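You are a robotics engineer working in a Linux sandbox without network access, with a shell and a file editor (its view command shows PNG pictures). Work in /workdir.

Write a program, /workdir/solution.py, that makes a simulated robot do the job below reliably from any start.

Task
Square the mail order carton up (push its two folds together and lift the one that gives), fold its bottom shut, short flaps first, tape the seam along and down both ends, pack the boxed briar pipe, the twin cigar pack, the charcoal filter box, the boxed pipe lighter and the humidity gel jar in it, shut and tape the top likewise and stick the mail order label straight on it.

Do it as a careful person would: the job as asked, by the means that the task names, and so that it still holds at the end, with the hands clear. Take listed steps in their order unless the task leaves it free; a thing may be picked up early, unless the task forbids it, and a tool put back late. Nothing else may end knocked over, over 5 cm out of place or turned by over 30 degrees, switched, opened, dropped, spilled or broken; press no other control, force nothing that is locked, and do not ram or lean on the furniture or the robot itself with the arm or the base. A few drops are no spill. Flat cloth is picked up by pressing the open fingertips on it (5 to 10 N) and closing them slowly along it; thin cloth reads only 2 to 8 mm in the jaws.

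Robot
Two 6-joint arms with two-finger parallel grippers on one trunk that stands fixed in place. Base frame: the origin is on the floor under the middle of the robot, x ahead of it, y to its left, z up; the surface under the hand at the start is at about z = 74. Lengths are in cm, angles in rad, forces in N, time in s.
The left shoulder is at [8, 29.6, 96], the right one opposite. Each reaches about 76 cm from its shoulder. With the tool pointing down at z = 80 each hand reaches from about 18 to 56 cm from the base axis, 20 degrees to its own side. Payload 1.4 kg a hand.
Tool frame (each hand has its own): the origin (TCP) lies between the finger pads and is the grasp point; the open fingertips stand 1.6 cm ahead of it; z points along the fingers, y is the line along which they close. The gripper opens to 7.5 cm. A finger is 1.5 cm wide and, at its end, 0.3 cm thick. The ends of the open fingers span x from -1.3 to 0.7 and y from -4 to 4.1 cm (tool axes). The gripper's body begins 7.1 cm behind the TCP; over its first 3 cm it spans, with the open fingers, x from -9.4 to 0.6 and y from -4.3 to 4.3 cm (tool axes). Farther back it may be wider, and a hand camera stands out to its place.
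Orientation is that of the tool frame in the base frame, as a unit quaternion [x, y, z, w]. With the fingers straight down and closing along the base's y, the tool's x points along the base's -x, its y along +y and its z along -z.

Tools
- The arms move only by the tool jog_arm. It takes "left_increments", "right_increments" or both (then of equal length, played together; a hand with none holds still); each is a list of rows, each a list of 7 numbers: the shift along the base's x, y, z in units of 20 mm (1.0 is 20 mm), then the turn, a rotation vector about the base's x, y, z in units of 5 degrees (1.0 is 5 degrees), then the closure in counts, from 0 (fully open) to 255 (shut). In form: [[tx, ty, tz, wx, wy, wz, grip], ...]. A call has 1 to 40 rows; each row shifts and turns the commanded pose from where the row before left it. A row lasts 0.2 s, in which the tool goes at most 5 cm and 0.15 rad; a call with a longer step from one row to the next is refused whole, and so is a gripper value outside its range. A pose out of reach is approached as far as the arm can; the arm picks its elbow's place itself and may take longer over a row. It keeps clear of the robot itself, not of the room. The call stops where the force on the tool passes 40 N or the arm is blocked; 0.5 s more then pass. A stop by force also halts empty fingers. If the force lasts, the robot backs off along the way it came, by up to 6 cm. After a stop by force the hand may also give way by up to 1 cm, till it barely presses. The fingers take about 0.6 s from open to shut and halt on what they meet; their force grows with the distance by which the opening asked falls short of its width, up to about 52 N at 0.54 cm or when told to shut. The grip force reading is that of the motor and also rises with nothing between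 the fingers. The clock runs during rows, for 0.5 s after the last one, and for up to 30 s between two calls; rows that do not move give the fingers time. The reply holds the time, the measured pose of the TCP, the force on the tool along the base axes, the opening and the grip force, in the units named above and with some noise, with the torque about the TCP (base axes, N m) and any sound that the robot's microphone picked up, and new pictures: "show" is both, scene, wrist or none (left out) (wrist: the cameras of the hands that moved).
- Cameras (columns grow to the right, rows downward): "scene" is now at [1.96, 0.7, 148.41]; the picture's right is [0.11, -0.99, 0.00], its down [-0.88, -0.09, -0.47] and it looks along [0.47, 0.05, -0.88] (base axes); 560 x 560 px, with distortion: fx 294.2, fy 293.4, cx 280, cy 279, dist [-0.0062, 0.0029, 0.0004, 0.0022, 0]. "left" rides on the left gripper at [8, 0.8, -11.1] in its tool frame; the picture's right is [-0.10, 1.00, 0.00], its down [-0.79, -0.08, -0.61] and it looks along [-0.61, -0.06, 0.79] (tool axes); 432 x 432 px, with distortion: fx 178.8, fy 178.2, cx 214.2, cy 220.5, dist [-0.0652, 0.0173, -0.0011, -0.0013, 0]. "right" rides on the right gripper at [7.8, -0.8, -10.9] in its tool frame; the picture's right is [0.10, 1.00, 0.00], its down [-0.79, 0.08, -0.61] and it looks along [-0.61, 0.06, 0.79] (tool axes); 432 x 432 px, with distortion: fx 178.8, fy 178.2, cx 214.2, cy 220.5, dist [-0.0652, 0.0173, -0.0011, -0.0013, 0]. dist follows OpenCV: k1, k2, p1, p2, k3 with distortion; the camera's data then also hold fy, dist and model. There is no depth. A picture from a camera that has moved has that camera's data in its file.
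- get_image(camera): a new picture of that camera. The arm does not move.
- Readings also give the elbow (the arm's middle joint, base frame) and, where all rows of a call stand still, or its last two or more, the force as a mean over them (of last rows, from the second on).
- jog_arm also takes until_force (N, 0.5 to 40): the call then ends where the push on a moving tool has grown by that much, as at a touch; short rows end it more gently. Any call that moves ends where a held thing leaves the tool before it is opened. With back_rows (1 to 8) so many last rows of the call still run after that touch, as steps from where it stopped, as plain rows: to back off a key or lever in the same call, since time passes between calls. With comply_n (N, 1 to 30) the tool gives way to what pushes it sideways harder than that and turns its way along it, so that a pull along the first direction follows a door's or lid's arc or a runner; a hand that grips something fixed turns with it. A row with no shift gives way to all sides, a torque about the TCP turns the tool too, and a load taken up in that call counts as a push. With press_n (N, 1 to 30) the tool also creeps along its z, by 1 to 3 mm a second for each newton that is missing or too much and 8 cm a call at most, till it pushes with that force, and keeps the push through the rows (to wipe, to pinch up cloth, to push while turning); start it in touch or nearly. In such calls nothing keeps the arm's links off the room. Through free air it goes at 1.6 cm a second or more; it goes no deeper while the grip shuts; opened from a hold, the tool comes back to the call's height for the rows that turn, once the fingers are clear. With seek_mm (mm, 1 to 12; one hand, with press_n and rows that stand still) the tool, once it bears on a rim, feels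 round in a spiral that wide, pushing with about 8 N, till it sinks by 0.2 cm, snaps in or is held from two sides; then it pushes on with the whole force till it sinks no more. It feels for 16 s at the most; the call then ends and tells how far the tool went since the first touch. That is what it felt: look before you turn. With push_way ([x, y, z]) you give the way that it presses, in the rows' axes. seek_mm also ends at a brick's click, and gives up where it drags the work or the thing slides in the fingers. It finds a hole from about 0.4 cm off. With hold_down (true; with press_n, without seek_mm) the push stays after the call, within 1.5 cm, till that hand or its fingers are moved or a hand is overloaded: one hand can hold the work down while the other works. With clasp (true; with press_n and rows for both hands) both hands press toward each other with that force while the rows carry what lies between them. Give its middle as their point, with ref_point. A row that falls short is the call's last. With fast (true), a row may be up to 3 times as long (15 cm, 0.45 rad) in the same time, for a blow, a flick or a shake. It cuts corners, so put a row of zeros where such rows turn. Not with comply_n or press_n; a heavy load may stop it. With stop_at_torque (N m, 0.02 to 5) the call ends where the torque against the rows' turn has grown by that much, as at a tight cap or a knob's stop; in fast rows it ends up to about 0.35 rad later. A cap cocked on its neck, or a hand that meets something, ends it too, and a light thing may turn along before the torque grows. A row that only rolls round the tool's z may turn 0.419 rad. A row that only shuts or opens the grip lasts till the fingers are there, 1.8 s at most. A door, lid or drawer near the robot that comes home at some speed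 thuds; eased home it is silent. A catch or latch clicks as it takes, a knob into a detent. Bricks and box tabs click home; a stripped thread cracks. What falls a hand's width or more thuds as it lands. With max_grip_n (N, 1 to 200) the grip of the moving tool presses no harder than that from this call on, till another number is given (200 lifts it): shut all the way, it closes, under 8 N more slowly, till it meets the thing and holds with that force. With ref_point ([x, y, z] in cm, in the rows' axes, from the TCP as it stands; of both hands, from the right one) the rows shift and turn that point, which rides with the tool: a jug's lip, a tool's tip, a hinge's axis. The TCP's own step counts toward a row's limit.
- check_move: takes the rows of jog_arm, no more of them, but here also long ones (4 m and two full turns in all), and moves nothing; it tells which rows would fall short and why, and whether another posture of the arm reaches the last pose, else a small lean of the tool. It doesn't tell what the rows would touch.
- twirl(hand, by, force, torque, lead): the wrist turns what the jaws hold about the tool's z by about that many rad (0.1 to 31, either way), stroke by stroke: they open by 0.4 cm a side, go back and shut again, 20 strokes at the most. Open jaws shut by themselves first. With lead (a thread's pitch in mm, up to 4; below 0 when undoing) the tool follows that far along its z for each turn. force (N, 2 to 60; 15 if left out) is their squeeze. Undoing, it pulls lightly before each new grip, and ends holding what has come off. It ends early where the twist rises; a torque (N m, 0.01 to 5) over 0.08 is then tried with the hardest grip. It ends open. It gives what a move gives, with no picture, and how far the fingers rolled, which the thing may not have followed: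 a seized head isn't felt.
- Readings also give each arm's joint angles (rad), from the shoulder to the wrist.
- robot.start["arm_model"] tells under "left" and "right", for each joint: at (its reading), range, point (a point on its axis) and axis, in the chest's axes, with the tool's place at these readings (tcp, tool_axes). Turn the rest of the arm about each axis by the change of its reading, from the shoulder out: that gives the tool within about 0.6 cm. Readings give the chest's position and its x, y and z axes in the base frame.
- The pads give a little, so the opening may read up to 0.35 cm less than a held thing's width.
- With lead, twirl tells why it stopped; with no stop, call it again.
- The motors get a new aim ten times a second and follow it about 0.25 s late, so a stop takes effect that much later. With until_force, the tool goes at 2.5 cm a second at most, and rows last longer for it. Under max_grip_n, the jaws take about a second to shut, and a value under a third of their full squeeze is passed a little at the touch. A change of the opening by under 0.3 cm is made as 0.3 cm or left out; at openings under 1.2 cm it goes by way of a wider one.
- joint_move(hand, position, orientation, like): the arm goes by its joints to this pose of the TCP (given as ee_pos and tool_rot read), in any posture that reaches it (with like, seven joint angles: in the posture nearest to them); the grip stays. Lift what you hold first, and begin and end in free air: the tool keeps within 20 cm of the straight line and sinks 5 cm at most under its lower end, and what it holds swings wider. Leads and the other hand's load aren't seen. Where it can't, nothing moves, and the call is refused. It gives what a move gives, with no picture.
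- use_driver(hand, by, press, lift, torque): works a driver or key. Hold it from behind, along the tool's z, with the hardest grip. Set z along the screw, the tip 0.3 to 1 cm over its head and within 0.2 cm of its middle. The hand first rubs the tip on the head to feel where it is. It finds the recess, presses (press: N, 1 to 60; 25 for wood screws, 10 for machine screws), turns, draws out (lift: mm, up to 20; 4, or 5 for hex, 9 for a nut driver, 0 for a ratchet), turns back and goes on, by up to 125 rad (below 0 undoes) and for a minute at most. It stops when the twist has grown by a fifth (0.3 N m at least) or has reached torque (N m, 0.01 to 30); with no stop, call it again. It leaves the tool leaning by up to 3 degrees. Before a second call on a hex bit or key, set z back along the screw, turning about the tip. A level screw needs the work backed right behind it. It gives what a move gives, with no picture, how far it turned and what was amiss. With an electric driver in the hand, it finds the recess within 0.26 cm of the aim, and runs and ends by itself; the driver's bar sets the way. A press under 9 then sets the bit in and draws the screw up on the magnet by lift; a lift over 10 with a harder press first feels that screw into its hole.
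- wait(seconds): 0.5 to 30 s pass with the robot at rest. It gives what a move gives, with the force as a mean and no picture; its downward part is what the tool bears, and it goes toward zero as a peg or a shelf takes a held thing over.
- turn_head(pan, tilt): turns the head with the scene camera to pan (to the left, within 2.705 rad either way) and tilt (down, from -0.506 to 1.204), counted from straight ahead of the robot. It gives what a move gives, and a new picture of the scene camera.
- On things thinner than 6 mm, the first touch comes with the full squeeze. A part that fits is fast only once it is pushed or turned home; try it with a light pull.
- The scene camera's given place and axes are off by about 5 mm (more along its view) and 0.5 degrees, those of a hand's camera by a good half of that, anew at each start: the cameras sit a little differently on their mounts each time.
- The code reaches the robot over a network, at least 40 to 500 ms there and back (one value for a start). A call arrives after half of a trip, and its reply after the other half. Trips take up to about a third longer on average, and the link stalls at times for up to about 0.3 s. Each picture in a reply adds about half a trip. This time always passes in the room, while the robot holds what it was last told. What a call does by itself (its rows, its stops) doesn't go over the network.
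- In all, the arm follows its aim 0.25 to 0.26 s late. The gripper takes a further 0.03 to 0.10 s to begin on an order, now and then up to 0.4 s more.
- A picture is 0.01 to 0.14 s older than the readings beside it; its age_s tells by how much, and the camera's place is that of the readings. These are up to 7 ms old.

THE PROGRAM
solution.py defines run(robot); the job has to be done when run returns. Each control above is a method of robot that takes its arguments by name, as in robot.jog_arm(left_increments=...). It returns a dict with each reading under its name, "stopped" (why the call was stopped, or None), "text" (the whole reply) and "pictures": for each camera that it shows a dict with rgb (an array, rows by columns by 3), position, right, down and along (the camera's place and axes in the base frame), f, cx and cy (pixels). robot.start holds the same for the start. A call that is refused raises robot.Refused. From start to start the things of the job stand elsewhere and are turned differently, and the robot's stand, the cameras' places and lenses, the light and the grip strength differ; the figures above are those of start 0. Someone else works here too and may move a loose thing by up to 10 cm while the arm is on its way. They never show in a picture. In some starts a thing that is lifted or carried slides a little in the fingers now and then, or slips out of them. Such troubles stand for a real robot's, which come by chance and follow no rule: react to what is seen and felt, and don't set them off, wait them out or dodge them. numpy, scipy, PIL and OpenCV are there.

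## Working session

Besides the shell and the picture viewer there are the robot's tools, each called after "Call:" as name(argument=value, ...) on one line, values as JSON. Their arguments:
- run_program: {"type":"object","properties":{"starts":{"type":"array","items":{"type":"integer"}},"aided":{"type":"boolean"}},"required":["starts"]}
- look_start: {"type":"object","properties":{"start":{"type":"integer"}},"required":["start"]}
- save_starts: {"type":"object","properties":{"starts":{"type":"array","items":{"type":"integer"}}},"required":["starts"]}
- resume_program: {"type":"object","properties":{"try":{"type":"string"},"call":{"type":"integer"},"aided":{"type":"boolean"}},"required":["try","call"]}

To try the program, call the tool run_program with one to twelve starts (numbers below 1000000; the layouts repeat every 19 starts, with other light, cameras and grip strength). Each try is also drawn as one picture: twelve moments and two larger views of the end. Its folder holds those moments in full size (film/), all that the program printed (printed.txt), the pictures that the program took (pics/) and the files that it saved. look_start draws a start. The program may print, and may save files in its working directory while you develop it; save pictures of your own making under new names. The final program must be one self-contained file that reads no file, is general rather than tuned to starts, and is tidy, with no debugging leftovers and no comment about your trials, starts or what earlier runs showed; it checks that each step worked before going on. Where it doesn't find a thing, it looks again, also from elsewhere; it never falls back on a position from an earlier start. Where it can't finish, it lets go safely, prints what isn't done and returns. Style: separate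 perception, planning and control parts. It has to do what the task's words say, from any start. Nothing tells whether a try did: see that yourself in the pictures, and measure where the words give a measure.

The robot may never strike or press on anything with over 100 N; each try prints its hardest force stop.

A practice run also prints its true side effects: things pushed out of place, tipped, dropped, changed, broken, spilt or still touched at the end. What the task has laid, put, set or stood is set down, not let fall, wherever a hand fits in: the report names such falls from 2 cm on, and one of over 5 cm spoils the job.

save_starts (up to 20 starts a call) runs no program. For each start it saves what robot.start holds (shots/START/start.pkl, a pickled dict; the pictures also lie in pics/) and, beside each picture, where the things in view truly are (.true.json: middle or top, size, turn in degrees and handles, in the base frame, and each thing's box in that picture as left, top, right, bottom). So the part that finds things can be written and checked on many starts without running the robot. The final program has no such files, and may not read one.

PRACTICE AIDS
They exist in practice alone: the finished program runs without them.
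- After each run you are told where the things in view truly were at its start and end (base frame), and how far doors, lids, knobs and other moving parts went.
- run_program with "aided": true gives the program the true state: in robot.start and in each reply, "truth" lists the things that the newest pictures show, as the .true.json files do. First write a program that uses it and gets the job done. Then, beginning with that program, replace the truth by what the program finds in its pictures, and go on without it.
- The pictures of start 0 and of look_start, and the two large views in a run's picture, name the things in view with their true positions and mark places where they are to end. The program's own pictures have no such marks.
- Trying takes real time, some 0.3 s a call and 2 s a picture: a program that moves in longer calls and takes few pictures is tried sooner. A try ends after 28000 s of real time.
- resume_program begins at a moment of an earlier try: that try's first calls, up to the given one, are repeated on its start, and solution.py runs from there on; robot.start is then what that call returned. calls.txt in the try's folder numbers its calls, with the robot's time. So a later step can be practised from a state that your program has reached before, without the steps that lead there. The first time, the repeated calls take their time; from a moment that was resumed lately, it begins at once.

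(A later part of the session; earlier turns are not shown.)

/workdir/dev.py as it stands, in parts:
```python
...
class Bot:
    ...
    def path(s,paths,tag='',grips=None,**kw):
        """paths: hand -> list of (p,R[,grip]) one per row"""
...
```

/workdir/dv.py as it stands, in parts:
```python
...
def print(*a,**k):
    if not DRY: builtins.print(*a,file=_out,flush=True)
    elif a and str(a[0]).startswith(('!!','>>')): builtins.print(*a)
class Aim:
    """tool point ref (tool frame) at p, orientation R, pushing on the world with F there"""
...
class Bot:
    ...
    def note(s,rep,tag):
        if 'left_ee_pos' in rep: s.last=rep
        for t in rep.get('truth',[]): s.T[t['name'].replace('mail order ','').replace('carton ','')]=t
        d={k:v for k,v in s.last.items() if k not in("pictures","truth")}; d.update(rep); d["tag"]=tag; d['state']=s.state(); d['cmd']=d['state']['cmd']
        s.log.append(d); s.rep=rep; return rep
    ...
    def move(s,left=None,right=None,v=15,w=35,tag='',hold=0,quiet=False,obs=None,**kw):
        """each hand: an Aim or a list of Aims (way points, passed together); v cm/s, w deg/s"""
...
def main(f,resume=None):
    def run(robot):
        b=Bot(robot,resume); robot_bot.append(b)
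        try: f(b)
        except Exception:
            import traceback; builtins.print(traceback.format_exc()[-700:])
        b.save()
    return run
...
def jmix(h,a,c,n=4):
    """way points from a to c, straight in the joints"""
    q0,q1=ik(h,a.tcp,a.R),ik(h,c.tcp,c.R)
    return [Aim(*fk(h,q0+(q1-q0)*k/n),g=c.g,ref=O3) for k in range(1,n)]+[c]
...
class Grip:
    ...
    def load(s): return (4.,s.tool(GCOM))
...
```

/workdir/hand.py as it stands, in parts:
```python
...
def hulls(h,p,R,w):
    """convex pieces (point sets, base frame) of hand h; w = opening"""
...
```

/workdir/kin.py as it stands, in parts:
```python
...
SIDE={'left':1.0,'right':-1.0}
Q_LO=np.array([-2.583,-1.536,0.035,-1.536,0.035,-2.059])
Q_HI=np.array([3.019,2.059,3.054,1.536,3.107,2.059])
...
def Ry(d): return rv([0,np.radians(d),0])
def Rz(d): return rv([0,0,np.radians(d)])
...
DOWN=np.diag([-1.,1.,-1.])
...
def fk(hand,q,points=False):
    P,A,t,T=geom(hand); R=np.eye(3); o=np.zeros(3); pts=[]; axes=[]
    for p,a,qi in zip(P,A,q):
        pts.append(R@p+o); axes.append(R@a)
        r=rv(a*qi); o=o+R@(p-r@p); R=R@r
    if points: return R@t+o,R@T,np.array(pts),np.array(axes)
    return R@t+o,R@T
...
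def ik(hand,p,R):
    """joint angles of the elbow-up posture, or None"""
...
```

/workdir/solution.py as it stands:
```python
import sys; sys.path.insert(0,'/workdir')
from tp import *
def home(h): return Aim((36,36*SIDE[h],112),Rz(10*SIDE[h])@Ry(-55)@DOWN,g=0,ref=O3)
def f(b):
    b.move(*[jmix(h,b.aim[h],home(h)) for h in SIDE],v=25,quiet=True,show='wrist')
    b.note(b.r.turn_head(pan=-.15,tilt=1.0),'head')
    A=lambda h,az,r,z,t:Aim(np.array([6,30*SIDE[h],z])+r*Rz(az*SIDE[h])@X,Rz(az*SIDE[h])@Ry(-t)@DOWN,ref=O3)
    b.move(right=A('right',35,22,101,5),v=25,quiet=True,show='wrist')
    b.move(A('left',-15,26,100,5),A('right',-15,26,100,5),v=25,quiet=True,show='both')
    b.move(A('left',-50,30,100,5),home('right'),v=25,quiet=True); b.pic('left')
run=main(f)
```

View /workdir/v/a.png

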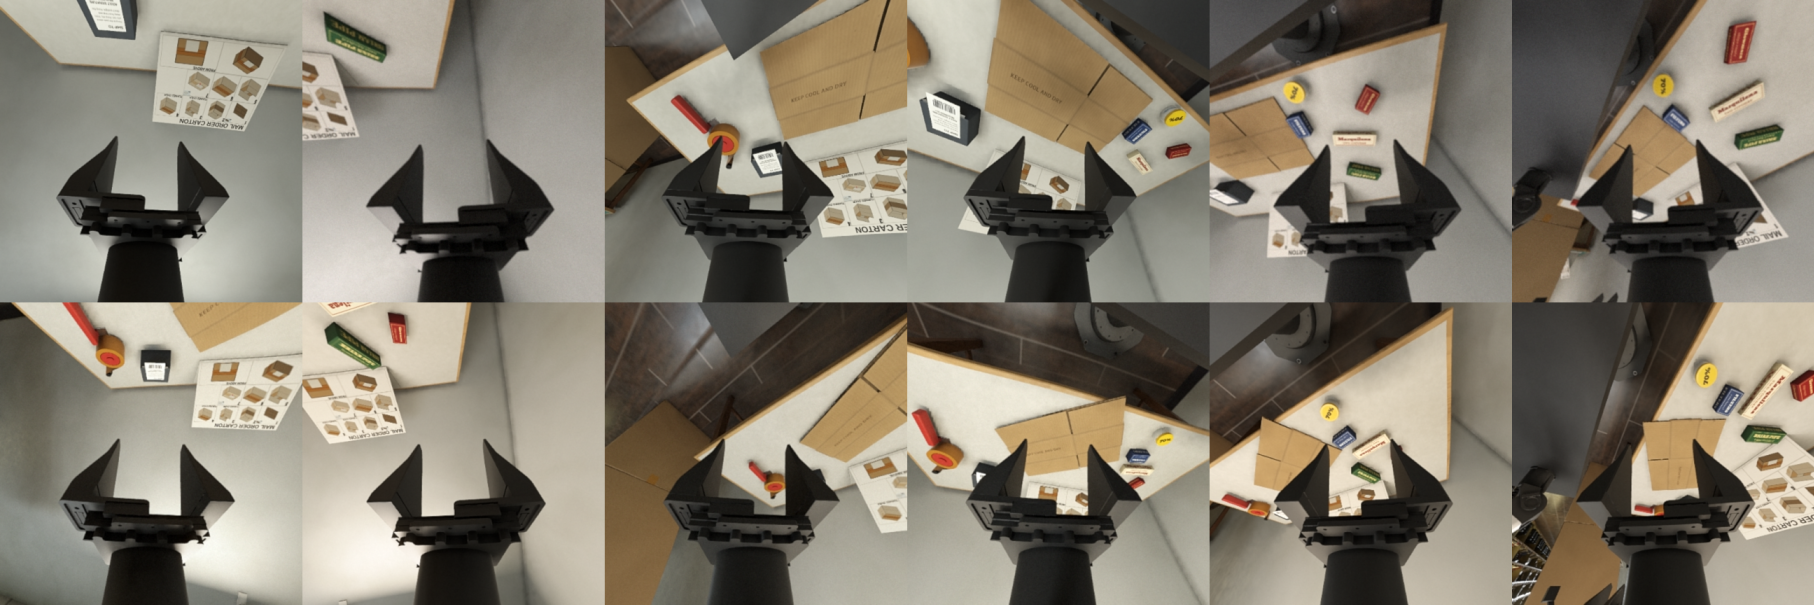

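```bash
cd /workdir && cat hand.py dry.py kv.py pr.sh
```

```text
"""box model of the arm, for clearance checks"""
import numpy as np
from kin import *
def boxpts(x,y,z): return np.array([[a,b,c] for a in x for b in y for c in z],float)
def hulls(h,p,R,w):
    """convex pieces (point sets, base frame) of hand h; w = opening"""
    s=SIDE[h]; out={}
    for sg in(1,-1):
        f=np.array([[.65,0,1.6],[-.9,0,1.6],[.65,.3,1.6],[-.9,.3,1.6],[.65,0,-5.5],[.65,2.2,-5.5],[-9.4,0,-5.5],[-9.4,2.2,-5.5],[-6,0,-3.8],[-6,1.7,-3.8]])
        f[:,1]=sg*(f[:,1]+w/2); out['f%+d'%sg]=f
        out['r%+d'%sg]=boxpts((-9.4,.6),(sg*w/2,sg*(w/2+2.2)),(-5.5,-7.1))
    out['body']=boxpts((-9.4,.6),(-4.3,4.3),(-7.1,-9.))
    a=np.radians(np.arange(0,360,45)); out['cyl']=np.array([[-4.4+3*np.cos(t),3*np.sin(t),z] for t in a for z in(-9,-19.8)])
    out['cam']=boxpts((6.5,9.8),(.8*s-1.6,.8*s+1.6),(-10.6,-13.6))
    out['stalk']=boxpts((-1.5,7),(-.6,.6),(-11.4,-12.8))
    out={k:p+v@R.T for k,v in out.items()}
    q=ik(h,p,R)
    if q is not None:
        _,_,P,A=fk(h,q,True)
        def cyl(c,ax,r,l0,l1):
            e=unit(np.cross(ax,[.3,.5,.8])); f=np.cross(ax,e); return np.array([c+l*ax+r*(np.cos(t)*e+np.sin(t)*f) for t in a for l in(l0,l1)])
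        d=unit(P[4]-P[3])
        out['yaw']=cyl(P[4],A[4],3.2,*sorted((-s*3.0,s*9.0)))
        out['pitch']=cyl(P[3],A[3],3.3,-3.5,3.5)
        out['fore']=cyl(P[2],unit(P[3]-P[2]),3.6,0,25); out['upper']=cyl(P[1],unit(P[2]-P[1]),4.2,0,29)
    return out
from scipy.optimize import nnls
def dist(A,B):
    ca,cb=A.mean(0),B.mean(0)
    lb=np.linalg.norm(ca-cb)-np.linalg.norm(A-ca,axis=1).max()-np.linalg.norm(B-cb,axis=1).max()
    if lb>4: return lb
    D=(A[:,None]-B[None]).reshape(-1,3); l,_=nnls(np.vstack([D.T,np.full(len(D),100.)]),np.array([0,0,0,100.]),maxiter=2000)
    return np.linalg.norm(D.T@l)/l.sum()
def nearest(H,G,skip=()):
    return min((dist(a,b),k,l) for k,a in H.items() if k not in skip for l,b in G.items())
def plate(H,a,wa,n,al,L=8.5):
    """flap hinged at H (middle), along a, half width wa, bent al toward n"""
    d=np.sin(np.radians(al))*n+np.cos(np.radians(al))*np.array([0,0,1.])
    return np.array([H+s*wa*a+r*d for s in(-1,1) for r in(0,L)])
def carton(C,yaw,near=0,far=0,left=0,right=0,base=74):
    u=Rz(yaw)@[0,-1,0]; v=Rz(yaw)@[1,0,0]; C=np.array(C,float); h=C[2]-base
    out={'near':plate(C-8.5*v,u,12.5,v,near),'far':plate(C+8.5*v,u,12.5,-v,far),'left':plate(C-12.5*u,v,7.9,u,left),'right':plate(C+12.5*u,v,7.9,-u,right)}
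    out.update({'wn':plate(C-8.5*v,u,12.5,v,180,h),'wf':plate(C+8.5*v,u,12.5,v,180,h),'wl':plate(C-12.5*u,v,8.5,u,180,h),'wr':plate(C+12.5*u,v,8.5,u,180,h)})
    return out
def H(h,a,w=0): return hulls(h,a.tcp,a.R,w)
"""dry run of solution.py on a robot that is always where it is aimed: prints reach problems"""
import sys,pickle,numpy as np
sys.path.insert(0,'/workdir')
import dv
from kin import *
class Fake:
    class Refused(Exception): pass
    def __init__(s,start): s.start=start; s.t=0
    def rep(s,**k):
        b=dv.robot_bot[-1]; d=dict(b.last); d['stopped']=None; d['text']=''; d['pictures']={}; d['truth']=list(b.T.values())
        for h in SIDE:
            p,R=b.aim[h].tcp,b.aim[h].R; d[h+'_ee_pos']=list(p); d[h+'_tool_rot']=list(Rot.from_matrix(R).as_quat()); q=ik(h,p,R)
            if q is not None: d[h+'_joint angles']=[q[0],q[1],0,*q[2:]]
        s.t+=max(len(k.get(h+'_increments',[])) for h in SIDE)*.2+.8+k.get('seconds',0)
        return d
    jog_arm=get_image=wait=turn_head=rep
import solution
F=Fake(pickle.load(open(f'/workdir/shots/{sys.argv[1] if len(sys.argv)>1 else 9}/start.pkl','rb')))
import lay; F.start['truth']=list(lay.things(int(sys.argv[1]) if len(sys.argv)>1 else 9).values())
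solution.run(F); print('dry ok, time',round(F.t))
"""vectorised reach margin"""
import numpy as np
from kin import *
def ikv(hand,p,R):
    s=SIDE[hand]; x,z=R[...,:,0],R[...,:,2]
    d=p-4.4*x-16.63*z-np.array([6,30*s,96]); az=np.arctan2(d[...,1],d[...,0]); c,sn=np.cos(az),np.sin(az)
    loc=lambda a:(c*a[...,0]+sn*a[...,1],-sn*a[...,0]+c*a[...,1],a[...,2]+0*c)
    zx,zy,zz=loc(z); xx,xy,xz=loc(x); yx,yy,yz=loc(R[...,:,1])
    q5=np.arccos(np.clip(-s*zy,-1,1)); pitch=np.arctan2(zx,zz)%(2*np.pi); pitch=np.where(pitch>1.6*np.pi,pitch-2*np.pi,pitch)
    r=np.hypot(d[...,0],d[...,1])-2-7.4*np.sin(pitch); h=d[...,2]-7.4*np.cos(pitch)
    L1,L2,off=26.4,np.hypot(6,24.5),np.arctan2(6,24.5); cc=(r*r+h*h-L1*L1-L2*L2)/(2*L1*L2); e=np.arccos(np.clip(cc,-1,1))
    q2=np.arctan2(r,h)-np.arctan2(L2*np.sin(e),L1+L2*np.cos(e)); q3=e+off
    ax,azz=np.cos(pitch),-np.sin(pitch)
    q6=s*np.arctan2(ax*yx+azz*yz,ax*xx+azz*xz)
    q=np.stack([-s*az,q2,q3,pitch-q2-q3,q5,q6],-1)
    m=np.minimum(q-Q_LO,Q_HI-q); m[...,2]=np.minimum(m[...,2],q3-.3)
    return q,np.where(np.abs(cc)>1,-1,m.min(-1))
if __name__=='__main__':
    rng=np.random.default_rng(0)
    for h in SIDE:
        q=rng.uniform([-1,0,.5,-1.4,.2,-2],[1,1.2,2.2,1.4,2.9,2]); p,R=fk(h,q); print(np.abs(ikv(h,p,R)[0]-q).max())
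#!/bin/bash
d=$(ls -d /workdir/runs/* | sort -V | tail -1); cat $d/out.txt | cut -c1-${1:-220}
```

```bash
cd /workdir && cat > s14.py <<'E'
import numpy as np,pickle,hand
from kin import *
rng=np.random.default_rng(1)
h='left'
def ok(q):
    p,R=fk(h,q); H=hand.hulls(h,p,R,7.5)
    P=np.vstack([v for k,v in H.items() if k not in('upper',)])
    return P[:,2].min()>85 and P[:,0].max()<57 and P[:,1].min()>2.5 and P[:,1].max()<53 and (P[P[:,2]<97,0].min(initial=99)>17)
def good(q):
    p,R=fk(h,q); c=p+R@[8,.8,-11.1]; d=R@[-.25,0,1]
    if d[2]>-.45: return False
    g=c+d*(74-c[2])/d[2]
    return 33<g[0]<60 and -15<g[1]<30 and ok(q)
Q=[]
while len(Q)<400:
    q=rng.uniform(np.maximum(Q_LO+.12,[-.7,-.3,.7,-9,.2,-9]),np.minimum(Q_HI-.12,[1.2,1.3,2.6,9,2.6,9]))
    if good(q): Q.append(q)
Q=np.array(Q); print(Q.min(0).round(2),Q.max(0).round(2))
W=1/Q.std(0); sel=[0]
for _ in range(19): sel.append(int(np.argmax(np.min(np.linalg.norm((Q[:,None]-Q[sel])*W,axis=2),1))))
Q=Q[sel]; q=ik(h,np.array([36,36,112.]),Rz(10)@Ry(-55)@DOWN); out=[]; left=list(Q)
while left:
    left.sort(key=lambda a:np.linalg.norm(a-q))
    k=next((i for i,a in enumerate(left) if all(ok(q+(a-q)*t) for t in np.linspace(.1,.9,9))),None)
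    if k is None: break
    q=left.pop(k); out.append(q); print(q.round(2),fk(h,q)[0].round())
pickle.dump(out,open('calq.pkl','wb'))
E
time python3 s14.py
cat > solution.py <<'E'
import sys; sys.path.insert(0,'/workdir')
from tp import *
def home(h): return Aim((30,40*SIDE[h],112),Rz(15*SIDE[h])@Ry(-55)@DOWN,g=0,ref=O3)
def f(b):
    b.move(*[jmix(h,b.aim[h],home(h)) for h in SIDE],v=25,quiet=True)
    b.note(b.r.turn_head(pan=-.15,tilt=1.0),'head')
    for k,q in enumerate(pickle.load(open('/workdir/calq.pkl','rb'))):
        b.move(*[jmix(h,b.aim[h],Aim(*fk(h,q),ref=O3),6) for h in SIDE],v=25,quiet=True,hold=1,show='both' if k%5==2 else 'wrist')
run=main(f)
E
python3 dry.py
```

```text
[-0.66 -0.3   1.02 -0.12  0.42 -1.93] [0.94 0.74 2.6  1.41 2.28 1.94]
[ 0.21 -0.26  2.37  0.56  1.78  0.77] [33. 25. 91.]
[0.36 0.25 1.86 0.45 1.52 1.11] [46. 10. 93.]
[-0.18  0.26  2.14  0.78  0.79  0.96] [35. 21. 91.]
[-0.25  0.71  1.53  0.85  0.57  1.57] [51. 25. 93.]
[-0.08  0.28  1.31  1.38  1.25  1.16] [ 43.  24. 105.]
[0.47 0.74 1.1  1.28 1.93 0.8 ] [45. 13. 91.]
[ 0.62 -0.07  1.6   1.4   1.98  0.37] [ 30.  20. 106.]
[ 0.28 -0.17  1.65  1.39  1.15 -0.67] [ 28.  19. 107.]
[ 0.62 -0.26  2.16  1.09  1.83 -1.2 ] [29. 24. 97.]
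[ 0.55  0.23  2.03  0.58  1.89 -1.63] [43. 19. 90.]
[ 0.26 -0.26  2.37  0.65  1.13 -1.7 ] [33. 20. 92.]
[ 0.29  0.38  1.85  0.34  1.02 -1.46] [50. 12. 90.]
[-0.29  0.36  1.58  1.09  0.96 -1.86] [46. 36. 94.]
[-0.47 -0.22  1.99  1.33  0.82 -1.78] [ 30.  33. 100.]
[ 0.37  0.42  1.3   1.41  1.64 -1.87] [45. 21. 99.]
[-0.47  0.35  2.08  1.37  0.57 -0.64] [27. 27. 94.]
[-0.35 -0.19  2.57  0.17  0.72  1.45] [36. 25. 96.]
[ 0.47 -0.08  2.58 -0.12  1.34  1.35] [33.  7. 89.]
[-0.52 -0.15  1.91  1.28  1.16  1.86] [ 34.  34. 103.]
dry ok, time 64
real	0m6.851s
user	0m6.923s
sys	0m0.047s
```

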